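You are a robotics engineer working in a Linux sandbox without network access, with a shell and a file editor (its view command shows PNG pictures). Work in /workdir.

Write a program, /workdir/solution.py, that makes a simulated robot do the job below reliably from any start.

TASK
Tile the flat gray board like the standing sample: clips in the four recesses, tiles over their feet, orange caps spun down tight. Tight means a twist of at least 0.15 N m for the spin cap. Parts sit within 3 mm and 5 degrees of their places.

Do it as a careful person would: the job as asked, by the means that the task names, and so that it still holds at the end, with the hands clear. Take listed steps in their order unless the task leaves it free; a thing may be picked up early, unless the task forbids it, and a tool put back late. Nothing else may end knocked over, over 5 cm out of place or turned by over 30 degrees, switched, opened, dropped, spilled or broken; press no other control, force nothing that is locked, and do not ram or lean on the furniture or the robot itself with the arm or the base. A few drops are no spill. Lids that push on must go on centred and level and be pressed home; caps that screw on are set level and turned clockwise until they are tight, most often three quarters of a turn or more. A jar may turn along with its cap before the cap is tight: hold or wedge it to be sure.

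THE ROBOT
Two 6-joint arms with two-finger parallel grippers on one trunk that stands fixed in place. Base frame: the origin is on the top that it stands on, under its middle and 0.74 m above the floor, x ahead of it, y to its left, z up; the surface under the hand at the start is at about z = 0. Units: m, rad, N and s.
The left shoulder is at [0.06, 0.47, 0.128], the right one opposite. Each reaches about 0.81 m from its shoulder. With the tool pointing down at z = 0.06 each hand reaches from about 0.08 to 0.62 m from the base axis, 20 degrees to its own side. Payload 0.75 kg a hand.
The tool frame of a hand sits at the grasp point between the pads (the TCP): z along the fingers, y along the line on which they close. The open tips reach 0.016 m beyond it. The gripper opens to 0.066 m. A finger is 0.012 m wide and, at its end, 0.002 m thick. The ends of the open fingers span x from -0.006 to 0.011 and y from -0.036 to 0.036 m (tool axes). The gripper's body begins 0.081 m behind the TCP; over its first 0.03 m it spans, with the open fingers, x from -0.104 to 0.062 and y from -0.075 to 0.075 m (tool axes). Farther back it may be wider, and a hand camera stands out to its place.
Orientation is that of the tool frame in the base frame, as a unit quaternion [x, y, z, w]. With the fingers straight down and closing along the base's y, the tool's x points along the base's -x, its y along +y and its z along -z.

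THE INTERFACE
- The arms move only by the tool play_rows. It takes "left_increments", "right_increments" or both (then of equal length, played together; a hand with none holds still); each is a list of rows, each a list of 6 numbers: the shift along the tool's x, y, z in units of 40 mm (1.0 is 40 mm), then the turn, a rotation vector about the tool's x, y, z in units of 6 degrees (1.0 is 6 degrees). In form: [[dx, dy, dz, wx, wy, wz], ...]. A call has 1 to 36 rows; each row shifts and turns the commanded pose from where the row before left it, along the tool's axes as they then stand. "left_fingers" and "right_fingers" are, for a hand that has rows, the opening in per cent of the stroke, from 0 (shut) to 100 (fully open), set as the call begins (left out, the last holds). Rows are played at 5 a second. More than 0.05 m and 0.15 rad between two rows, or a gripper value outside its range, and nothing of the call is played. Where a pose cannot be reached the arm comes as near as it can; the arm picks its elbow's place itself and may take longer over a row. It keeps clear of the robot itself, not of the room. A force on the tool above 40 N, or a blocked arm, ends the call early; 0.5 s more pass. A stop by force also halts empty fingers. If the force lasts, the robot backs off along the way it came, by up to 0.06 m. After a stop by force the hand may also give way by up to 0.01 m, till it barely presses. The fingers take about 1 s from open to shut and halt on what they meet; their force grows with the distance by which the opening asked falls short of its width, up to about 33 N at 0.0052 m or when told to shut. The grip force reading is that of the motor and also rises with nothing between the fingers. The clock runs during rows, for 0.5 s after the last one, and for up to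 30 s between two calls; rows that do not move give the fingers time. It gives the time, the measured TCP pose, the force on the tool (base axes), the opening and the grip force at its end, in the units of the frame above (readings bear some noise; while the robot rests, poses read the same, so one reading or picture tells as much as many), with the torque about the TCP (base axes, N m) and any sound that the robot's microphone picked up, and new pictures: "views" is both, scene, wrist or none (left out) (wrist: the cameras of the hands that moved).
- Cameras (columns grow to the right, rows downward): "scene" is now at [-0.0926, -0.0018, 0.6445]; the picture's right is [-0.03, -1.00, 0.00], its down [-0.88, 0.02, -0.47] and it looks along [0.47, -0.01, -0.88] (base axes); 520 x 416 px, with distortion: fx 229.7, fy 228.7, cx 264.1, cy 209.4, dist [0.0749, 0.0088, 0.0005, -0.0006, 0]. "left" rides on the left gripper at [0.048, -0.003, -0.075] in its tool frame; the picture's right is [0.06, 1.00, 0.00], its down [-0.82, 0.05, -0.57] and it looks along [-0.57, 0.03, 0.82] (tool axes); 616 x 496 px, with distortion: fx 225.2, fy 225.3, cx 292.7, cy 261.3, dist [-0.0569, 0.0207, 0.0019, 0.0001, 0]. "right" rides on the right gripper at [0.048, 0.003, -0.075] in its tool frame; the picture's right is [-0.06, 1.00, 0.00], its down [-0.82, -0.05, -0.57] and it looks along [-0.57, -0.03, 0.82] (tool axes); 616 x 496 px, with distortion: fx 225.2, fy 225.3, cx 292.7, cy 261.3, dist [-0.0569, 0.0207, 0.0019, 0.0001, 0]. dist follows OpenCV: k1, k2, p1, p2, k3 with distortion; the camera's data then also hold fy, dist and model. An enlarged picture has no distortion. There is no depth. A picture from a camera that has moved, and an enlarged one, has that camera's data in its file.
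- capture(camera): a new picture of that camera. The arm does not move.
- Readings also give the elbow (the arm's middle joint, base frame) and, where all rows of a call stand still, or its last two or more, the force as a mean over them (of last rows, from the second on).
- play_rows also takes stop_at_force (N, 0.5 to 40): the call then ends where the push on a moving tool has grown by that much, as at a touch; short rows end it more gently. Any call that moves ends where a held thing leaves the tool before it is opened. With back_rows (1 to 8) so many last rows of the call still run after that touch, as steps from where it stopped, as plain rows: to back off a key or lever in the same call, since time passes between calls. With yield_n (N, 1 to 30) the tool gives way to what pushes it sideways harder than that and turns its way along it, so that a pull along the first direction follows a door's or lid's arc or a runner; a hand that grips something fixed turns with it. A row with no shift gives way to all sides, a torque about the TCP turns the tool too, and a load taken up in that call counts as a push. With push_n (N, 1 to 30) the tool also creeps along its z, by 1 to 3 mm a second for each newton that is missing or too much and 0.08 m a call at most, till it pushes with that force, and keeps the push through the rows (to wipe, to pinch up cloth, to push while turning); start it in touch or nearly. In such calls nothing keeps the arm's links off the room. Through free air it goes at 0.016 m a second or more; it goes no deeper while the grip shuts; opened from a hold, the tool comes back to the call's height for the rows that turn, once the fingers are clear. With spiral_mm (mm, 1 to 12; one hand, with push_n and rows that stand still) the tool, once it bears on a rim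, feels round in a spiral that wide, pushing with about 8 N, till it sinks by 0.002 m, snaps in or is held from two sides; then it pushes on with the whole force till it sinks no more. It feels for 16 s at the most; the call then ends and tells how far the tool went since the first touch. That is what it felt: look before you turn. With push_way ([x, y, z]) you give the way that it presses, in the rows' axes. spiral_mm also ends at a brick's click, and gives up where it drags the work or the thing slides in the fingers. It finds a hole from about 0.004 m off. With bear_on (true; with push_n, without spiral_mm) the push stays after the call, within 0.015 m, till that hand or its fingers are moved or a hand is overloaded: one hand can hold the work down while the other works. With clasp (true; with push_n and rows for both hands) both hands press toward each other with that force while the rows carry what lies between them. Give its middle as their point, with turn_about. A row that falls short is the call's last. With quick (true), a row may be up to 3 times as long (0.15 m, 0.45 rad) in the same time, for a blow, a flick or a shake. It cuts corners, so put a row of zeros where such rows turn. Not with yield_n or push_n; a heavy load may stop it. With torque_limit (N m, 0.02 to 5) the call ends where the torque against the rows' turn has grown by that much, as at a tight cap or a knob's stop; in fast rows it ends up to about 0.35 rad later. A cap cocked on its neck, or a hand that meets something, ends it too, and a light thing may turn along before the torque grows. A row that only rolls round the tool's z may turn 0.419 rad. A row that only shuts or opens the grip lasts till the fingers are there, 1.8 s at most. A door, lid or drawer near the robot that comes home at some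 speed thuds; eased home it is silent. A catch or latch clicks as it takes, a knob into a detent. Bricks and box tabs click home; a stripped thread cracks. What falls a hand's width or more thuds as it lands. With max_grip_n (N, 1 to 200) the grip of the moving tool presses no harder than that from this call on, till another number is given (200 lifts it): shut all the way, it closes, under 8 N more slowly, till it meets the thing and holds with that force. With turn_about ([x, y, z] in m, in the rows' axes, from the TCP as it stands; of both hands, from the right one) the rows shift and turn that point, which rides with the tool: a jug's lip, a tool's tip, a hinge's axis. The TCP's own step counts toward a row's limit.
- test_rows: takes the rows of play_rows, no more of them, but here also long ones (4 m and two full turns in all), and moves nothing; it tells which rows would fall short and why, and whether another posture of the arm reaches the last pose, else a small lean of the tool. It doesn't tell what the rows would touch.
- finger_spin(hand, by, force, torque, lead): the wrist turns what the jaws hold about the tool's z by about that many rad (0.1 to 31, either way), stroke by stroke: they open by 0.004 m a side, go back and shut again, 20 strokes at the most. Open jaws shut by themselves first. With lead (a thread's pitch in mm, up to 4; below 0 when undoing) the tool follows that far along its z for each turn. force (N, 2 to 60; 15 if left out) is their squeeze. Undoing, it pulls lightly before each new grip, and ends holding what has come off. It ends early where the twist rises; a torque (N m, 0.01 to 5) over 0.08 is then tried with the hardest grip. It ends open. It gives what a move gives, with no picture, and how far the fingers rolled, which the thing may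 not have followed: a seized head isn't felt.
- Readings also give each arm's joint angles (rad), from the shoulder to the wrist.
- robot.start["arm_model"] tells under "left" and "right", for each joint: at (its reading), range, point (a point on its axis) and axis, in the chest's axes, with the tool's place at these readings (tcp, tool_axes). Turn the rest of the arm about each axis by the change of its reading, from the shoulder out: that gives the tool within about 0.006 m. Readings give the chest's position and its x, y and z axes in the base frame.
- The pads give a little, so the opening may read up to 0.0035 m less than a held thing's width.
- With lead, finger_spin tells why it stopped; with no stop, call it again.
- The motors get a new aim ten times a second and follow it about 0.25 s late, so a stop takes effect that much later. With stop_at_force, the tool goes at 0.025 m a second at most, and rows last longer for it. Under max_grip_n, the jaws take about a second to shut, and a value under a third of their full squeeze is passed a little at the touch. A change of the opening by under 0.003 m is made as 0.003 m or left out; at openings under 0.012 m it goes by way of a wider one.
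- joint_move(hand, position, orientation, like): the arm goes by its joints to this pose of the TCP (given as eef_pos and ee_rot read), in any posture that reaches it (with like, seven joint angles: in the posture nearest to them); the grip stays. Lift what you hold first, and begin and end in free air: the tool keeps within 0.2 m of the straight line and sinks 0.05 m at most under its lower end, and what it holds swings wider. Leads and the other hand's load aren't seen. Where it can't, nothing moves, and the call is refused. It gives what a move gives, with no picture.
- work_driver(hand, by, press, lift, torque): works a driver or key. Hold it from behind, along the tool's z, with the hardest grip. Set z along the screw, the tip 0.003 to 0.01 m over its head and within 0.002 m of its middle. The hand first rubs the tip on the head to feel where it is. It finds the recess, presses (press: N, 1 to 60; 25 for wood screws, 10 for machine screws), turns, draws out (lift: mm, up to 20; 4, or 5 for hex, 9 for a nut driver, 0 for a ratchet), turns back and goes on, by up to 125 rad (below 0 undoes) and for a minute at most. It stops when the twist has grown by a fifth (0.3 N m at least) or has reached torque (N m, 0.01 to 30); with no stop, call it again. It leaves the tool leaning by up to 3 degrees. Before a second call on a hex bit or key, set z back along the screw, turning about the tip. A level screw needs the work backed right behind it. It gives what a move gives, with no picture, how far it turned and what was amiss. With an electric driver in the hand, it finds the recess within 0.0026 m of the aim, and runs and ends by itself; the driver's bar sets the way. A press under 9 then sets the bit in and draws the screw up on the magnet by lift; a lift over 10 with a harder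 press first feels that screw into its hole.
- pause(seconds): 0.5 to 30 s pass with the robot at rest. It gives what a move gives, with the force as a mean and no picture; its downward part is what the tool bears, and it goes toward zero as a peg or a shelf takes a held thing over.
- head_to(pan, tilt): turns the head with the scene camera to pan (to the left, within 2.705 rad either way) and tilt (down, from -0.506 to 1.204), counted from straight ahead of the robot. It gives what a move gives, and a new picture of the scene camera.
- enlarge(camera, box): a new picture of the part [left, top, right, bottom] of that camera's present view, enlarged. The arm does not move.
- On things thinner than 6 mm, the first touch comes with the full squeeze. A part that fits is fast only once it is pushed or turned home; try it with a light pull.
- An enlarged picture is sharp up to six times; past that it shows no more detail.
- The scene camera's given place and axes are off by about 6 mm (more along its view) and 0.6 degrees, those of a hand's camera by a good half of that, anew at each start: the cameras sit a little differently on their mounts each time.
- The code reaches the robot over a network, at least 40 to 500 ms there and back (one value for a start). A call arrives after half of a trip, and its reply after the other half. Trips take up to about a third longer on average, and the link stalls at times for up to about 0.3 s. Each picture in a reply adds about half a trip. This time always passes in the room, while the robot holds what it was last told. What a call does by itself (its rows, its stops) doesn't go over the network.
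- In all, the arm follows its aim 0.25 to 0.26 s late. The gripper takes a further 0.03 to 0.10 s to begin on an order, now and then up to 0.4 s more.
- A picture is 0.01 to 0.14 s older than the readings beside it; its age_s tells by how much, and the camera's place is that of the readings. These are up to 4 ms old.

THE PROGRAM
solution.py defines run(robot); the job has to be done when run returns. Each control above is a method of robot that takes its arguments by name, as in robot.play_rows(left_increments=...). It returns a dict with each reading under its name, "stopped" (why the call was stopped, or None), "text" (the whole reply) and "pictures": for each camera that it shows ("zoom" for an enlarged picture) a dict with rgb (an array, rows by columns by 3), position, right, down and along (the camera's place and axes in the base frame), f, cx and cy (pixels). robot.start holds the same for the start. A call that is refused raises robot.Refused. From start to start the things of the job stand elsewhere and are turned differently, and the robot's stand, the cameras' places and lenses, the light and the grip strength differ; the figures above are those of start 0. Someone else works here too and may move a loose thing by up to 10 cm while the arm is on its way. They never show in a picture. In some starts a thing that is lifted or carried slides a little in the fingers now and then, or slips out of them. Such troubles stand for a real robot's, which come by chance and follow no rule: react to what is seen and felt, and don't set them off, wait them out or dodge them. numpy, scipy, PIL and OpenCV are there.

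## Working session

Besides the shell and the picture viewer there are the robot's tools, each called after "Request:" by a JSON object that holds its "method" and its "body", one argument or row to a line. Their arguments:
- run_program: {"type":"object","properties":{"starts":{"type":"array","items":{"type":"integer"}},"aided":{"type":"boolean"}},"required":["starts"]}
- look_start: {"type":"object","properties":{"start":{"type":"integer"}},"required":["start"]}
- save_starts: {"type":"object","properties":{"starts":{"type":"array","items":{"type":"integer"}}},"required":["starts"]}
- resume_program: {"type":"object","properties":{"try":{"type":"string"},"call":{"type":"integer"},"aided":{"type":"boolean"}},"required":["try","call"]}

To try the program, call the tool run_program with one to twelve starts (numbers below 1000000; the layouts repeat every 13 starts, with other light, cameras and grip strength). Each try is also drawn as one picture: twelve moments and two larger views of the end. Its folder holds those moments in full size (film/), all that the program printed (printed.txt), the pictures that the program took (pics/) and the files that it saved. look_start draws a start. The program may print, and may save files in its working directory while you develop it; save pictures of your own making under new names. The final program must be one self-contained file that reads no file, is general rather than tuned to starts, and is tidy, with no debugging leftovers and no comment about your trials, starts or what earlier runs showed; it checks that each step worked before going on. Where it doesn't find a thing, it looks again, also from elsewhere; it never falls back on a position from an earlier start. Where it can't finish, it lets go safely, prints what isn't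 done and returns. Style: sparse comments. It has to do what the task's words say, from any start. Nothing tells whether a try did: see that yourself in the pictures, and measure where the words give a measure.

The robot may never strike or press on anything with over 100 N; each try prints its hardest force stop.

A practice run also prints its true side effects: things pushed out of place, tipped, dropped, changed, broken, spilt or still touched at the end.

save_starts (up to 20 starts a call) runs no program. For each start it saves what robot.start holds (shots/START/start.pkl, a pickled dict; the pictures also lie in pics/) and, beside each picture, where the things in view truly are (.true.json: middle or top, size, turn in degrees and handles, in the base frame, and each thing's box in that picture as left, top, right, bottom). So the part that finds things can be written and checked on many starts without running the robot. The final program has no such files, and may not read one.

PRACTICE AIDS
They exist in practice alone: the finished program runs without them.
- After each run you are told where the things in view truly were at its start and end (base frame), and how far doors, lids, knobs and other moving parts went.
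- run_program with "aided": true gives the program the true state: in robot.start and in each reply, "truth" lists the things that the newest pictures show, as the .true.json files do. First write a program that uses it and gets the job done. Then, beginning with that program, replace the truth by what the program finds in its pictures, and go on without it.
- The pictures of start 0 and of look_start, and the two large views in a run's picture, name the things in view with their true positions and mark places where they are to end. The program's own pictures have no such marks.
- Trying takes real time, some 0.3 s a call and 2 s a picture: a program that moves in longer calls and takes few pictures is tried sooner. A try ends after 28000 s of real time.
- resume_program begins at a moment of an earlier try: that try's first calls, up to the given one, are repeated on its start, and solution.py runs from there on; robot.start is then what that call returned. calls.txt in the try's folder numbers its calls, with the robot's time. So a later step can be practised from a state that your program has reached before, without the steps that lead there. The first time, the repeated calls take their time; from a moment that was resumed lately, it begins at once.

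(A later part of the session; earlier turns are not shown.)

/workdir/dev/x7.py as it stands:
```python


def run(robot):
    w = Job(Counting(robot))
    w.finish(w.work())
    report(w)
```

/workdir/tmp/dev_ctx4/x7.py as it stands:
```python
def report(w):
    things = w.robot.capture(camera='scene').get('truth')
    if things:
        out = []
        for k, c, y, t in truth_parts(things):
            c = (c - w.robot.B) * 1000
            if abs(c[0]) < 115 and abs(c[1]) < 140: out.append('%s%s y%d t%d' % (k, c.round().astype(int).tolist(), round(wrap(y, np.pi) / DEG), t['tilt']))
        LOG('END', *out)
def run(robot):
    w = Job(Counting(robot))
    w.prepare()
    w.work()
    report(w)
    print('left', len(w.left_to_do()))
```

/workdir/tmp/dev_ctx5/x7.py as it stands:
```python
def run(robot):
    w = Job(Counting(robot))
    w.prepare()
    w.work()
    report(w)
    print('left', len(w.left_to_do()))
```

Request:
{"method": "run_program", "body": {
  "starts": [105,109,112,117,119,120,123,124,126,129],
  "aided": true
}}

```text
start 105: the program ran to its end; ended at 1108 s after 735 calls; force stops 0; side effects: none; picture: runs/033_start105/film.png
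truly, at the start (base frame, m): red half tile middle [0.376, -0.382, 0.005], turned -105.0 degrees; yellow half tile middle [0.202, -0.225, 0.005], turned 10.0 degrees; white long tile middle [0.114, 0.221, 0.005], turned -115.0 degrees; white long tile middle [0.521, 0.301, 0.005], turned -118.0 degrees; leveling clip middle [0.373, -0.153, 0.022], turned -91.0 degrees; leveling clip middle [0.463, -0.083, 0.022], turned 103.0 degrees; leveling clip middle [0.317, -0.199, 0.022], turned 124.0 degrees; leveling clip middle [0.41, -0.199, 0.022], turned 118.0 degrees; spin cap middle [0.563, -0.229, 0.013], turned -165.0 degrees; spin cap middle [0.183, -0.034, 0.013], turned -14.0 degrees; spin cap middle [0.42, -0.262, 0.013], turned 47.0 degrees; spin cap middle [0.456, -0.481, 0.013], turned 101.0 degrees; green half tile middle [0.255, -0.315, 0.005], turned 0.0 degrees; grey long tile middle [0.325, 0.31, 0.005], turned -90.0 degrees
truly, at the end (base frame, m): red half tile middle [0.32, 0.062, 0.021], turned 90.0 degrees; yellow half tile middle [0.32, -0.06, 0.021], turned 89.0 degrees; white long tile middle [0.381, -0.001, 0.021], turned -90.0 degrees; white long tile middle [0.257, 0.0, 0.021], turned 89.0 degrees; leveling clip middle [0.351, 0.07, 0.035], turned -93.0 degrees; leveling clip middle [0.289, -0.071, 0.035], turned -91.0 degrees; leveling clip middle [0.289, 0.07, 0.035], turned 87.0 degrees; leveling clip middle [0.35, -0.071, 0.035], turned 88.0 degrees; spin cap middle [0.289, 0.07, 0.039], turned -174.0 degrees; spin cap middle [0.351, 0.07, 0.039], turned -84.0 degrees; spin cap middle [0.289, -0.071, 0.039], turned 73.0 degrees; spin cap middle [0.35, -0.071, 0.039], turned 148.0 degrees; green half tile middle [0.255, -0.315,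 0.005], turned 0.0 degrees; grey long tile middle [0.325, 0.31, 0.005], turned -90.0 degrees

start 109: the program ran to its end; ended at 1371 s after 727 calls; force stops 0; side effects: none; picture: runs/033_start109/film.png
truly, at the start (base frame, m): red half tile middle [0.337, -0.486, 0.005], turned 1.0 degrees; yellow half tile middle [0.16, -0.263, 0.005], turned -17.0 degrees; white long tile middle [0.108, 0.257, 0.005], turned -17.0 degrees; white long tile middle [0.528, 0.323, 0.005], turned -35.0 degrees; leveling clip middle [0.191, 0.109, 0.022], turned -177.0 degrees; leveling clip middle [0.399, -0.147, 0.022], turned -174.0 degrees; leveling clip middle [0.122, -0.058, 0.022], turned -81.0 degrees; leveling clip middle [0.331, -0.578, 0.022], turned -35.0 degrees; spin cap middle [0.356, -0.263, 0.013], turned 161.0 degrees; spin cap middle [0.531, -0.475, 0.013], turned -27.0 degrees; spin cap middle [0.513, -0.276, 0.013], turned -14.0 degrees; spin cap middle [0.555, -0.385, 0.013], turned -126.0 degrees; green half tile middle [0.205, -0.365, 0.005], turned 0.0 degrees; grey long tile middle [0.275, 0.26, 0.005], turned -90.0 degrees
truly, at the end (base frame, m): red half tile middle [0.27, 0.011, 0.021], turned -90.0 degrees; yellow half tile middle [0.27, -0.111, 0.021], turned 90.0 degrees; white long tile middle [0.208, -0.049, 0.021], turned -90.0 degrees; white long tile middle [0.332, -0.051, 0.021], turned -91.0 degrees; leveling clip middle [0.239, -0.12, 0.035], turned -91.0 degrees; leveling clip middle [0.3, -0.121, 0.035], turned 90.0 degrees; leveling clip middle [0.301, 0.02, 0.035], turned -93.0 degrees; leveling clip middle [0.24, 0.019, 0.035], turned 89.0 degrees; spin cap middle [0.301, 0.02, 0.039], turned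 -136.0 degrees; spin cap middle [0.3, -0.121, 0.039], turned 29.0 degrees; spin cap middle [0.24, 0.019, 0.039], turned 97.0 degrees; spin cap middle [0.239, -0.12, 0.039], turned -89.0 degrees; green half tile middle [0.205, -0.365, 0.005], turned 0.0 degrees; grey long tile middle [0.275, 0.26, 0.005], turned -90.0 degrees

start 112: the program ran to its end; ended at 1465 s after 743 calls; force stops 0; side effects: none; picture: runs/033_start112/film.png
truly, at the start (base frame, m): red half tile middle [0.412, -0.433, 0.005], turned 163.0 degrees; yellow half tile middle [0.138, -0.089, 0.005], turned 31.0 degrees; white long tile middle [0.225, 0.411, 0.005], turned 93.0 degrees; white long tile middle [0.489, 0.394, 0.005], turned -32.0 degrees; leveling clip middle [0.496, -0.208, 0.022], turned 130.0 degrees; leveling clip middle [0.376, -0.268, 0.022], turned 55.0 degrees; leveling clip middle [0.555, -0.304, 0.022], turned -20.0 degrees; leveling clip middle [0.268, -0.292, 0.022], turned -171.0 degrees; spin cap middle [0.436, -0.146, 0.013], turned 150.0 degrees; spin cap middle [0.459, 0.019, 0.013], turned -1.0 degrees; spin cap middle [0.255, -0.075, 0.013], turned 124.0 degrees; spin cap middle [0.528, -0.112, 0.013], turned -137.0 degrees; green half tile middle [0.255, -0.215, 0.005], turned 0.0 degrees; grey long tile middle [0.325, 0.41, 0.005], turned -90.0 degrees
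truly, at the end (base frame, m): red half tile middle [0.32, 0.16, 0.021], turned -91.0 degrees; yellow half tile middle [0.319, 0.039, 0.021], turned 90.0 degrees; white long tile middle [0.258, 0.1, 0.021], turned 89.0 degrees; white long tile middle [0.382, 0.1, 0.021], turned -90.0 degrees; leveling clip middle [0.351, 0.17, 0.035], turned -91.0 degrees; leveling clip middle [0.289, 0.17, 0.035], turned -94.0 degrees; leveling clip middle [0.289, 0.03, 0.035], turned 88.0 degrees; leveling clip middle [0.351, 0.029, 0.035], turned -91.0 degrees; spin cap middle [0.289, 0.03, 0.039], turned -143.0 degrees; spin cap middle [0.289, 0.17, 0.039], turned -62.0 degrees; spin cap middle [0.351, 0.17, 0.039], turned 132.0 degrees; spin cap middle [0.351, 0.029, 0.039], turned 159.0 degrees; grey long tile middle [0.325, 0.41, 0.005], turned -90.0 degrees; green half tile middle [0.255, -0.215, 0.005], turned 0.0 degrees
c171 lay_half a red part is no longer in its place

start 117: the program ran to its end; ended at 1548 s after 757 calls; force stops 0; side effects: none; picture: runs/033_start117/film.png
truly, at the start (base frame, m): red half tile middle [0.305, -0.379, 0.005], turned 169.0 degrees; yellow half tile middle [0.165, -0.045, 0.005], turned -63.0 degrees; white long tile middle [0.081, 0.187, 0.005], turned 62.0 degrees; white long tile middle [0.49, 0.388, 0.005], turned 90.0 degrees; leveling clip middle [0.465, -0.206, 0.022], turned -134.0 degrees; leveling clip middle [0.479, -0.043, 0.022], turned 137.0 degrees; leveling clip middle [0.486, -0.263, 0.022], turned 108.0 degrees; leveling clip middle [0.416, -0.099, 0.022], turned -52.0 degrees; spin cap middle [0.363, -0.253, 0.013], turned 38.0 degrees; spin cap middle [0.479, 0.1, 0.013],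 turned -147.0 degrees; spin cap middle [0.493, -0.143, 0.013], turned 138.0 degrees; spin cap middle [0.51, -0.335, 0.013], turned -76.0 degrees; green half tile middle [0.255, -0.215, 0.005], turned 0.0 degrees; grey long tile middle [0.325, 0.41, 0.005], turned -90.0 degrees
truly, at the end (base frame, m): red half tile middle [0.32, 0.16, 0.021], turned 90.0 degrees; yellow half tile middle [0.32, 0.038, 0.021], turned -90.0 degrees; white long tile middle [0.382, 0.099, 0.021], turned 90.0 degrees; white long tile middle [0.258, 0.1, 0.021], turned 90.0 degrees; leveling clip middle [0.35, 0.03, 0.035], turned -92.0 degrees; leveling clip middle [0.351, 0.17, 0.035], turned 88.0 degrees; leveling clip middle [0.289, 0.03, 0.035], turned 87.0 degrees; leveling clip middle [0.288, 0.171, 0.035], turned -91.0 degrees; spin cap middle [0.35, 0.03, 0.039], turned -152.0 degrees; spin cap middle [0.351, 0.17, 0.039], turned 134.0 degrees; spin cap middle [0.288, 0.171, 0.039], turned -142.0 degrees; spin cap middle [0.289, 0.03, 0.039], turned 0.0 degrees; grey long tile middle [0.325, 0.41, 0.005], turned -90.0 degrees; green half tile middle [0.255, -0.215, 0.005], turned 0.0 degrees
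c201 lay_half a red part is no longer in its place

start 119: the program ran to its end; ended at 1236 s after 730 calls; force stops 0; side effects: none; picture: runs/033_start119/film.png
truly, at the start (base frame, m): red half tile middle [0.195, -0.383, 0.005], turned 105.0 degrees; yellow half tile middle [0.247, -0.134, 0.005], turned 1.0 degrees; white long tile middle [0.079, 0.264, 0.005], turned -5.0 degrees; white long tile middle [0.485, 0.396, 0.005], turned -84.0 degrees; leveling clip middle [0.183, 0.132, 0.022], turned -47.0 degrees; leveling clip middle [0.351, -0.07, 0.022], turned 120.0 degrees; leveling clip middle [0.352, -0.124, 0.022], turned 101.0 degrees; leveling clip middle [0.641, -0.268, 0.022], turned -7.0 degrees; spin cap middle [0.453, 0.045, 0.013], turned 152.0 degrees; spin cap middle [0.111, -0.111, 0.013], turned 0.0 degrees; spin cap middle [0.593, -0.133, 0.013], turned 104.0 degrees; spin cap middle [0.476, -0.276, 0.013], turned -14.0 degrees; green half tile middle [0.255, -0.215, 0.005], turned 0.0 degrees; grey long tile middle [0.325, 0.41, 0.005], turned -90.0 degrees
truly, at the end (base frame, m): red half tile middle [0.32, 0.161, 0.021], turned -90.0 degrees; yellow half tile middle [0.32, 0.039, 0.021], turned 89.0 degrees; white long tile middle [0.258, 0.1, 0.021], turned -91.0 degrees; white long tile middle [0.382, 0.1, 0.021], turned -91.0 degrees; leveling clip middle [0.351, 0.17, 0.035], turned -92.0 degrees; leveling clip middle [0.289, 0.171, 0.035], turned 89.0 degrees; leveling clip middle [0.351, 0.03, 0.035], turned 87.0 degrees; leveling clip middle [0.29, 0.03, 0.035], turned 88.0 degrees; spin cap middle [0.351, 0.03, 0.039], turned -19.0 degrees; spin cap middle [0.351, 0.17, 0.039], turned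 19.0 degrees; spin cap middle [0.289, 0.171, 0.039], turned 41.0 degrees; spin cap middle [0.29, 0.03, 0.039], turned 38.0 degrees; grey long tile middle [0.325, 0.41, 0.005], turned -90.0 degrees; green half tile middle [0.255, -0.215, 0.005], turned 0.0 degrees

start 120: the program ran to its end; ended at 1078 s after 682 calls; force stops 0; side effects: none; picture: runs/033_start120/film.png
truly, at the start (base frame, m): red half tile middle [0.458, -0.479, 0.005], turned 93.0 degrees; yellow half tile middle [0.299, -0.293, 0.005], turned -18.0 degrees; white long tile middle [0.168, 0.152, 0.005], turned 91.0 degrees; white long tile middle [0.494, 0.208, 0.005], turned -114.0 degrees; leveling clip middle [0.179, -0.266, 0.022], turned 40.0 degrees; leveling clip middle [0.074, -0.293, 0.022], turned -167.0 degrees; leveling clip middle [0.329, -0.489, 0.022], turned -118.0 degrees; leveling clip middle [0.426, -0.57, 0.022], turned -86.0 degrees; spin cap middle [0.476, 0.005, 0.013], turned -16.0 degrees; spin cap middle [0.468, -0.29, 0.013], turned -28.0 degrees; spin cap middle [0.467, -0.172, 0.013], turned -179.0 degrees; spin cap middle [0.298, -0.62, 0.013], turned -140.0 degrees; green half tile middle [0.255, -0.415, 0.005], turned 0.0 degrees; grey long tile middle [0.325, 0.21, 0.005], turned -90.0 degrees
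truly, at the end (base frame, m): red half tile middle [0.321, -0.04, 0.021], turned 91.0 degrees; yellow half tile middle [0.317, -0.29, 0.017], turned 74.0 degrees; white long tile middle [0.384, -0.1, 0.021], turned 92.0 degrees; white long tile middle [0.274, -0.215, 0.032], turned -106.0 degrees; leveling clip middle [0.285, -0.292, 0.031], turned -122.0 degrees; leveling clip middle [0.289, -0.031, 0.035], turned -90.0 degrees; leveling clip middle [0.351, -0.17, 0.035], turned 90.0 degrees; spin cap middle [0.476, 0.005, 0.013], turned -16.0 degrees; spin cap middle [0.285, -0.293, 0.035], turned -38.0 degrees; spin cap middle [0.467, -0.172, 0.013], turned -179.0 degrees; spin cap middle [0.352, -0.031, 0.039], turned -72.0 degrees; green half tile middle [0.255, -0.415, 0.005], turned 0.0 degrees; grey long tile middle [0.325, 0.21, 0.005], turned -90.0 degrees
c114 seat_clip stopped in row 5 (right hand): the held thing left the tool; the commanded pose is now the measured one
c138 seat_clip a clip part is no longer in its place
c508 cap_clip a cap did not spin down tight
c526 cap_clip a cap did not spin down tight
c545 cap_clip a cap did not spin down tight
c565 cap_clip a cap did not spin down tight
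c589 cap_clip a cap did not spin down tight
displaced white
c622 cap_clip a cap did not spin down tight
displaced white
displaced yellow
displaced white
displaced yellow
displaced clip
c678 cap_clip a cap part is no longer in its place
Stopped, since a cap part is no longer in its place.
Not done: the cap part at (-31, -70) mm from the middle of the board.
Not done: the cap part at (31, -70) mm from the middle of the board.
Not done: the cap part at (-31, 70) mm from the middle of the board.
Seems out of place: the white part at (-62, 0) mm from the middle of the board.
Seems out of place: the yellow part at (0, -61) mm from the middle of the board.
Seems out of place: the clip part at (-31, -70) mm from the middle of the board.

start 123: the program ran to its end; ended at 1354 s after 754 calls; force stops 0; side effects: none; picture: runs/033_start123/film.png
truly, at the start (base frame, m): red half tile middle [0.25, -0.489, 0.005], turned 64.0 degrees; yellow half tile middle [0.188, -0.184, 0.005], turned 127.0 degrees; white long tile middle [0.134, 0.216, 0.005], turned -82.0 degrees; white long tile middle [0.502, 0.281, 0.005], turned 135.0 degrees; leveling clip middle [0.456, -0.036, 0.022], turned -157.0 degrees; leveling clip middle [0.525, -0.497, 0.022], turned 124.0 degrees; leveling clip middle [0.321, -0.216, 0.022], turned -25.0 degrees; leveling clip middle [0.496, -0.365, 0.022], turned -87.0 degrees; spin cap middle [0.136, 0.04, 0.013], turned 72.0 degrees; spin cap middle [0.062, -0.304, 0.013], turned 63.0 degrees; spin cap middle [0.458, -0.102, 0.013], turned -56.0 degrees; spin cap middle [0.618, -0.271, 0.013], turned 148.0 degrees; green half tile middle [0.255, -0.315, 0.005], turned 0.0 degrees; grey long tile middle [0.325,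 0.31, 0.005], turned -90.0 degrees
truly, at the end (base frame, m): red half tile middle [0.32, 0.061, 0.021], turned -90.0 degrees; yellow half tile middle [0.319, -0.061, 0.021], turned -90.0 degrees; white long tile middle [0.381, 0.0, 0.021], turned -91.0 degrees; white long tile middle [0.258, 0.001, 0.021], turned 90.0 degrees; leveling clip middle [0.289, -0.07, 0.035], turned 87.0 degrees; leveling clip middle [0.35, 0.071, 0.035], turned 89.0 degrees; leveling clip middle [0.289, 0.07, 0.035], turned 87.0 degrees; leveling clip middle [0.35, -0.07, 0.035], turned -92.0 degrees; spin cap middle [0.35, 0.071, 0.039], turned 91.0 degrees; spin cap middle [0.289, 0.07, 0.039], turned -102.0 degrees; spin cap middle [0.289, -0.07, 0.039], turned 155.0 degrees; spin cap middle [0.35, -0.07, 0.039], turned -162.0 degrees; grey long tile middle [0.325, 0.31, 0.005], turned -90.0 degrees; green half tile middle [0.255, -0.315, 0.005], turned 0.0 degrees
c89 seat_clip a clip did not sit down in its recess

start 124: the program ran to its end; ended at 1034 s after 688 calls; force stops 0; side effects: none; picture: runs/033_start124/film.png
truly, at the start (base frame, m): red half tile middle [0.28, -0.43, 0.005], turned -162.0 degrees; yellow half tile middle [0.271, -0.208, 0.005], turned 59.0 degrees; white long tile middle [0.049, 0.227, 0.005], turned -47.0 degrees; white long tile middle [0.506, 0.225, 0.005], turned 7.0 degrees; leveling clip middle [0.457, 0.031, 0.022], turned -59.0 degrees; leveling clip middle [0.493, -0.442, 0.022], turned 169.0 degrees; leveling clip middle [0.54, -0.353, 0.022], turned -164.0 degrees; leveling clip middle [0.465, -0.141, 0.022], turned 35.0 degrees; spin cap middle [0.456, 0.11, 0.013], turned -51.0 degrees; spin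 cap middle [0.131, -0.059, 0.013], turned -137.0 degrees; spin cap middle [0.66, -0.375, 0.013], turned -176.0 degrees; spin cap middle [0.474, -0.268, 0.013], turned 95.0 degrees; green half tile middle [0.255, -0.315, 0.005], turned 0.0 degrees; grey long tile middle [0.325, 0.31, 0.005], turned -90.0 degrees
truly, at the end (base frame, m): red half tile middle [0.32, 0.061, 0.021], turned 89.0 degrees; yellow half tile middle [0.319, -0.061, 0.021], turned 89.0 degrees; white long tile middle [0.382, -0.001, 0.021], turned -91.0 degrees; white long tile middle [0.258, 0.001, 0.021], turned 90.0 degrees; leveling clip middle [0.351, 0.07, 0.035], turned -93.0 degrees; leveling clip middle [0.35, -0.07, 0.035], turned -93.0 degrees; leveling clip middle [0.289, 0.07, 0.035], turned -92.0 degrees; leveling clip middle [0.288, -0.071, 0.035], turned 90.0 degrees; spin cap middle [0.289, 0.07, 0.039], turned 68.0 degrees; spin cap middle [0.351, 0.07, 0.039], turned -122.0 degrees; spin cap middle [0.35, -0.07, 0.039], turned -154.0 degrees; spin cap middle [0.288, -0.071, 0.039], turned 119.0 degrees; grey long tile middle [0.325, 0.31, 0.005], turned -90.0 degrees; green half tile middle [0.255, -0.315, 0.005], turned 0.0 degrees

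start 126: the program ran to its end; ended at 1050 s after 671 calls; force stops 0; side effects: none; picture: runs/033_start126/film.png
truly, at the start (base frame, m): red half tile middle [0.285, -0.409, 0.005], turned 178.0 degrees; yellow half tile middle [0.195, -0.218, 0.005], turned -21.0 degrees; white long tile middle [0.129, 0.287, 0.005], turned 13.0 degrees; white long tile middle [0.443, 0.361, 0.005], turned -69.0 degrees; leveling clip middle [0.183, -0.085, 0.022], turned -45.0 degrees; leveling clip middle [0.427, -0.554, 0.022], turned 167.0 degrees; leveling clip middle [0.523, -0.419, 0.022], turned 124.0 degrees; leveling clip middle [0.451, -0.335, 0.022], turned -116.0 degrees; spin cap middle [0.454, 0.071, 0.013], turned -120.0 degrees; spin cap middle [0.355, -0.192, 0.013], turned 72.0 degrees; spin cap middle [0.451, -0.185, 0.013], turned 147.0 degrees; spin cap middle [0.453, -0.272, 0.013], turned 71.0 degrees; green half tile middle [0.255, -0.315, 0.005], turned 0.0 degrees; grey long tile middle [0.325, 0.31, 0.005], turned -90.0 degrees
truly, at the end (base frame, m): red half tile middle [0.32, 0.061, 0.021], turned 90.0 degrees; yellow half tile middle [0.32, -0.06, 0.021], turned 88.0 degrees; white long tile middle [0.258, 0.001, 0.021], turned -90.0 degrees; white long tile middle [0.382, 0.0, 0.021], turned -91.0 degrees; leveling clip middle [0.35, 0.07, 0.035], turned -91.0 degrees; leveling clip middle [0.289, 0.07, 0.035], turned -94.0 degrees; leveling clip middle [0.288, -0.071, 0.035], turned -90.0 degrees; leveling clip middle [0.35, -0.071, 0.035], turned -92.0 degrees; spin cap middle [0.35, 0.07, 0.039], turned -11.0 degrees; spin cap middle [0.35, -0.071, 0.039], turned 83.0 degrees; spin cap middle [0.289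, 0.07, 0.039], turned 168.0 degrees; spin cap middle [0.288, -0.071, 0.039], turned 94.0 degrees; grey long tile middle [0.325, 0.31, 0.005], turned -90.0 degrees; green half tile middle [0.255, -0.315, 0.005], turned 0.0 degrees

start 129: the program ran to its end; ended at 1454 s after 825 calls; force stops 0; side effects: none; picture: runs/033_start129/film.png
truly, at the start (base frame, m): red half tile middle [0.274, -0.429, 0.005], turned -179.0 degrees; yellow half tile middle [0.234, -0.219, 0.005], turned -7.0 degrees; white long tile middle [0.086, 0.243, 0.005], turned 119.0 degrees; white long tile middle [0.534, 0.35, 0.005], turned 158.0 degrees; leveling clip middle [0.18, -0.068, 0.022], turned -139.0 degrees; leveling clip middle [0.397, -0.179, 0.022], turned 136.0 degrees; leveling clip middle [0.346, -0.243, 0.022], turned 3.0 degrees; leveling clip middle [0.561, -0.264, 0.022], turned 160.0 degrees; spin cap middle [0.401, -0.412, 0.013], turned 122.0 degrees; spin cap middle [0.46, -0.118, 0.013], turned -19.0 degrees; spin cap middle [0.474, -0.178, 0.013], turned 99.0 degrees; spin cap middle [0.556, -0.358, 0.013], turned -110.0 degrees; green half tile middle [0.255, -0.315, 0.005], turned 0.0 degrees; grey long tile middle [0.325, 0.31, 0.005], turned -90.0 degrees
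truly, at the end (base frame, m): red half tile middle [0.32, 0.061, 0.021], turned 90.0 degrees; yellow half tile middle [0.32, -0.061, 0.021], turned 89.0 degrees; white long tile middle [0.258, 0.0, 0.021], turned 90.0 degrees; white long tile middle [0.381, 0.0, 0.021], turned -90.0 degrees; leveling clip middle [0.35, 0.07, 0.035], turned -91.0 degrees; leveling clip middle [0.289, -0.07, 0.035], turned 87.0 degrees; leveling clip middle [0.289, 0.07, 0.035], turned 86.0 degrees; leveling clip middle [0.35, -0.07, 0.035], turned -93.0 degrees; spin cap middle [0.35, 0.07, 0.039], turned 31.0 degrees; spin cap middle [0.289, 0.07, 0.039], turned 71.0 degrees; spin cap middle [0.35, -0.07, 0.039], turned 21.0 degrees; spin cap middle [0.289, -0.07, 0.039], turned -72.0 degrees; grey long tile middle [0.325, 0.31, 0.005], turned -90.0 degrees; green half tile middle [0.255, -0.315, 0.005], turned 0.0 degrees
c125 seat_clip stopped in row 4 (right hand): the held thing left the tool; the commanded pose is now the measured one
c286 lay_long stopped in row 5 (left hand): the held thing left the tool; the commanded pose is now the measured one
c408 cap_clip a cap part is no longer in its place
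```

```bash
cd /workdir; awk '/STEP 3 cap_clip cap -0.031 -0.07/{c++} c==1 || c==2' runs/033_start120/log.txt | cut -c1-190 | head -120
```

```text
 STEP 3 cap_clip cap -0.031 -0.07
 fetch cap [ 147.74 -189.89    0.  ] right direct [-30.43 -70.35  38.  ] lean 0 y -1 cost 0.0
#82 sight cap False [-0.41 -0.39  0.6   0.48 -0.5  -5.7 ] share 1.00 n 62 colour 0.87 seen 1.00
#83 sight cap False [-0.07 -0.35  0.7   0.14 -0.34 -0.03] share 1.00 n 60 colour 0.89 seen 1.00
    grasp r c431 t 679.6 [ 145.21 -191.93   12.57] [ 0.92 -0.04  1.34 -0.16 -0.31 -0.05] F [2.  0.8 0.2] w 50.3 
#84 sight cap True [-0.   -0.02 -0.08 -0.13 -0.22  0.  ] share 1.00 n 51 colour 0.83 seen 0.89
#85 sight cap True [-0.06  0.07  0.11  0.26  0.02  0.  ] share 1.00 n 52 colour 0.84 seen 0.88
#86 stem [-0.83 -0.06  0.04  0.   -0.   -0.16] 0.7045454545454546 31
    TRUTH clip [-31. -70.  35.] yaw 0 tilt 0 [0.013, 0.056] {}  est [-31.26 -70.4   13.04] -0.9
    aligned r c443 t 692.4 [-31.97 -70.37  63.36] [-0.72  0.03  2.36  0.08  0.26  0.01] F [0.6 1.1 0.1] w 27.2 
    sunk r c446 t 695.4 [-31.34 -71.35  48.12] [-0.08 -0.95 -0.88  0.37 -0.41  0.32] F [ 0.5  1.7 -0.3] w 27.2 
    aligned r c446 t 695.4 [-31.34 -71.35  48.12] [-0.08 -0.95  3.12  0.37 -0.41  0.32] F [ 0.5  1.7 -0.3] w 27.2 
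    sunk r c449 t 698.2 [-31.31 -70.3   39.02] [-0.06  0.1   0.02  0.53 -0.08 -0.01] F [ 0.8  1.8 -0.7] w 27.2 
#87 sight cap False [ 0.25  0.11 -0.33 -0.04  0.99 -0.  ] share 1.00 n 61 colour 0.55 seen 1.00
    TRUTH cap [-31. -70.  51.] yaw -81 tilt 0 [0.038, 0.064] {}  est [-31.15 -70.08  38.69] 30.0
    ready r c455 t 708.8 [-30.75 -70.31  51.74] [ 0.5   0.09  0.05 -0.13 -0.01  0.08] F [-0.7 -0.6  0.7] w 40.0 
    turned r c457 t 717.9 [-30.82 -69.84  48.22]  F [-0.6 -0.1  8.9] w 27.2 
          2.392519276363644 [0.01, -0.03, 0.03]
#88 sight cap False [ 0.61 -0.08 -2.11 -0.03  0.21 -0.  ] share 1.00 n 61 colour 0.55 seen 1.00
    TRUTH cap [-31. -70.  49.] yaw 5 tilt 0 [0.036, 0.062] {}  est [-30.6  -69.84  36.57] 30.0
    ready r c463 t 725.1 [-31.03 -69.93  48.04] [ 0.23  0.48 -1.53 -0.16  0.44  0.17] F [-1.6 -1.  -0.4] w 40.2 
    turned r c465 t 735.7 [-30.02 -68.63  46.17]  F [-1.4 -2.   0.9] w 27.2 
          2.3821635306387132 [-0.21, 0.09, 0.02]
#89 sight cap False [ 1.16  0.22 -2.26  0.04  0.02  0.  ] share 1.00 n 61 colour 0.56 seen 1.00
    TRUTH cap [-30. -69.  46.] yaw -88 tilt 0 [0.033, 0.059] {}  est [-29.74 -69.08  34.3 ] 30.0
    ready r c470 t 741.9 [-30.64 -70.    46.76] [ 0.62  0.4  -0.54 -0.16  0.54  0.28] F [-0.6 -0.1 -0.1] w 40.2 
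    turned r c472 t 750.8 [-29.75 -70.86  44.15]  F [-0.6 -1.7  5. ] w 27.0 
          2.382916690702956 [-0.14, 0.02, 0.0]
#90 sight cap False [ 0.23 -0.15 -2.47 -0.08 -0.07  0.  ] share 1.00 n 60 colour 0.49 seen 1.00
    TRUTH cap [-30. -69.  44.] yaw -3 tilt 0 [0.031, 0.057] {}  est [-29.51 -69.1   31.82] 30.0
    ready r c476 t 756.1 [-30.93 -70.8   43.44] [ 0.33 -0.39 -1.38 -0.19  0.98  0.15] F [-0.8 -1.1  1.3] w 40.0 
    turned r c478 t 765.3 [-30.05 -70.7   40.88]  F [-0.8 -1.9  4.6] w 26.6 
          2.3755275343968845 [-0.2, 0.04, 0.03]
#91 sight cap False [-0.22  0.   -2.13  0.19  0.55 -0.  ] share 0.97 n 32 colour 0.46 seen 0.45
    TRUTH cap [-30. -70.  42.] yaw 84 tilt 0 [0.029, 0.055] {}  est [-29.74 -69.21  29.7 ] 30.0
    ready r c488 t 775.9 [-31.64 -69.78  42.45] [-0.38  0.63 -0.25 -0.66  0.61  0.14] F [-0.2 -1.  -1.6] w 39.6 
    turned r c490 t 784.8 [-31.08 -68.14  43.29]  F [ 0.2 -0.2 -1.2] w 26.2 
          2.395163220800633 [-0.1, -0.06, 0.09]
#92 sight cap False [ 0.33  2.84  0.87  0.24  0.31 -0.  ] share 1.00 n 35 colour 0.40 seen 0.48
    TRUTH cap [-31. -67.  42.] yaw -11 tilt 0 [0.029, 0.056] {}  est [-30.85 -66.58  30.59] 30.0
    ready r c497 t 793.1 [-31.41 -69.71  43.89] [-0.16  0.69  0.3  -0.88  0.37  0.16] F [-0.3  0.2 -1.8] w 40.2 
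    !! c499 play_rows stopped in row 14 (right hand): the torque grew by the amount asked; the commanded pose is now the measured one []
    turned r c499 t 798.0 [-33.24 -68.46  43.97]  F [-0.8  1.5  0.1] w 25.3 stopped in row 14 (right hand): the torque grew by the amount asked; the commanded pose is now the measured one
          -0.7308745341356302 [-0.03, 0.01, -0.24]
         twist [0.0, -0.24, 0.07, 0.2, 0.35, 0.35]
#93 sight cap False [-3.62 -3.57  2.36 -0.8   7.08 -0.01] share 0.38 n 17 colour 0.60 seen 0.42
    TRUTH cap [-33. -70.  42.] yaw 71 tilt 1 [0.029, 0.055] {}  est [-30.85 -66.58  30.59] 30.0
     ALL r(-1,61)-1 y(-1,-62)-1 w(61,0)0 w(-63,0)-1 c(-33,-70)-15 c(-31,70)-1 c(31,-70)0
 TROUBLE a cap did not spin down tight
CHECKPOINT 508 805.5 cpu 45
CHECKPOINT 510 808.8 cpu 45
 inspect cap [29.66 69.83] yaw -89.8 share 0.81 n 50
 inspect white [60.17  0.05] yaw -0.2 share 1.00 n 175
 inspect white [-62.55   0.52] yaw -0.7 share 0.83 n 146
 inspect red [-1.52 61.29] yaw -0.4 share 0.89 n 83
#94 inspect yellow [  0.32 -61.91] yaw -0.7 share 0.78 n 73
 inspect clip [-31.49  69.98] yaw 0.0 share 0.89 n 8
 inspect clip [ 30.22 -69.84] yaw -0.2 share 0.93 n 13
 STEP 3 cap_clip cap -0.031 -0.07
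#95 sight cap False [-3.18 -1.47 -0.44 -1.01 -0.24  0.  ] share 1.00 n 34 colour 0.71 seen 0.47
    TRUTH cap [-33. -70.  42.] yaw 71 tilt 1 [0.029, 0.055] {}  est [-32.89 -69.45  30.22] 30.0
    ready r c516 t 823.3 [-30.91 -69.86  44.31] [ 0.35  0.55  1.08 -0.04 -0.27  0.11] F [1.  1.1 1.6] w 40.3 
    !! c518 play_rows stopped in row 3 (right hand): the torque grew by the amount asked; the commanded pose is now the measured one []
    turned r c518 t 825.9 [-32.35 -68.18  43.85]  F [ 0.7  2.5 -0.7] w 25.3 stopped in row 3 (right hand): the torque grew by the amount asked; the commanded pose is now the measured one
          -2.3038663355870854 [-0.33, 0.12, -0.21]
         twist [0.0, -0.21, -0.02, 0.32, 0.33]
#96 sight cap False [-0.7   0.7  -0.18  0.29 -0.12  0.  ] share 1.00 n 34 colour 0.51 seen 0.49
    TRUTH cap [-34. -69.  42.] yaw 70 tilt 1 [0.029, 0.055] {}  est [-33.85 -69.19  30.06] 30.0
     ALL r(-1,61)-1 y(-2,-62)-1 w(61,0)0 w(-63,0)-1 c(-34,-69)-16 c(-31,70)-1 c(31,-70)0
 TROUBLE a cap did not spin down tight
CHECKPOINT 526 832.3 cpu 45
CHECKPOINT 528 835.6 cpu 45
 inspect cap [29.67 69.82] yaw -89.8 share 0.81 n 50
 inspect white [60.17  0.05] yaw -0.2 share 1.00 n 175
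 inspect white [-63.12   0.99] yaw -0.9 share 0.86 n 150
 inspect red [-1.51 61.3 ] yaw -0.4 share 0.90 n 84
#97 inspect yellow [ -0.68 -61.72] yaw -0.7 share 0.78 n 73
#98 inspect clip [-31.51  70.01] yaw 0.0 share 0.78 n 7
 inspect clip [ 30.21 -69.91] yaw -0.2 share 1.00 n 14
```

View /workdir/runs/033_start120/film.png

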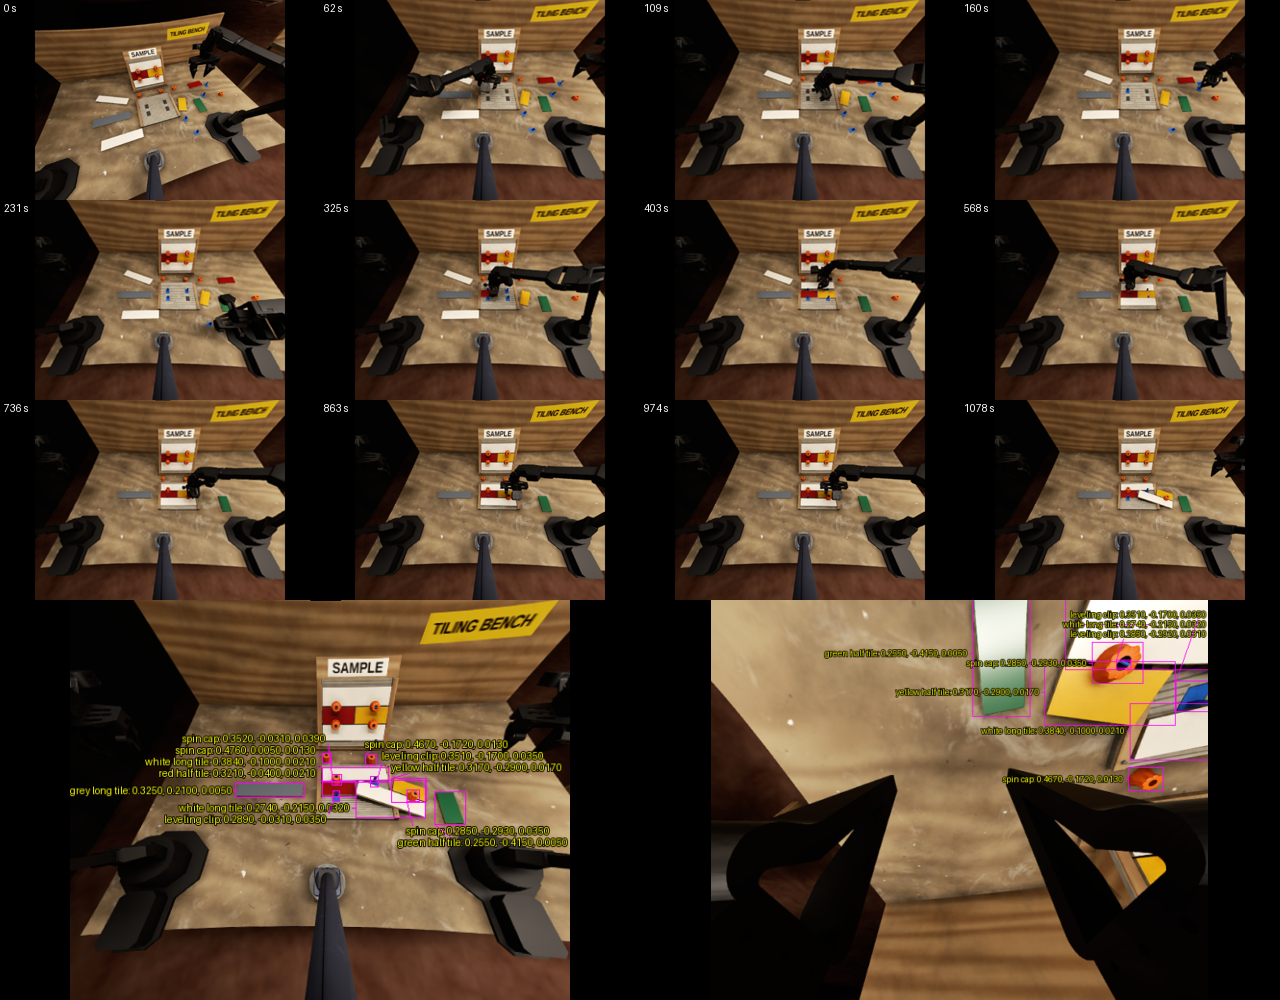

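```bash
cd /workdir && ls && wc -l dev/p*.py dev/dbg.py dev/x7.py && cat build.sh && cat lg.sh
```

```text
build.sh
dev
lg.sh
mont.py
pics
plot.py
runs
shots
solution.py
start0
tmp
  105 dev/p1.py
  467 dev/p2.py
  308 dev/p3.py
  255 dev/p4.py
  155 dev/p5.py
  540 dev/p6.py
  125 dev/dbg.py
    6 dev/x7.py
 1961 total
#!/bin/sh
cd /workdir && cat dev/p1.py dev/p2.py dev/p3.py dev/p4.py dev/p5.py dev/p6.py "$@" > solution.py && python3 -c "import ast;ast.parse(open('/workdir/solution.py').read())"
#!/bin/sh
# lg.sh run pattern before after
grep -E -B$3 -A$4 -m${5:-1} "$2" runs/$1/log.txt | sed 's/  */ /g; s/\[ /[/g; s/\(seen [0-9.]*\) \[.*/\1/; s/\["\(left\|right\) joints allow[^"]*",//' | cut -c1-${W:-170}
```

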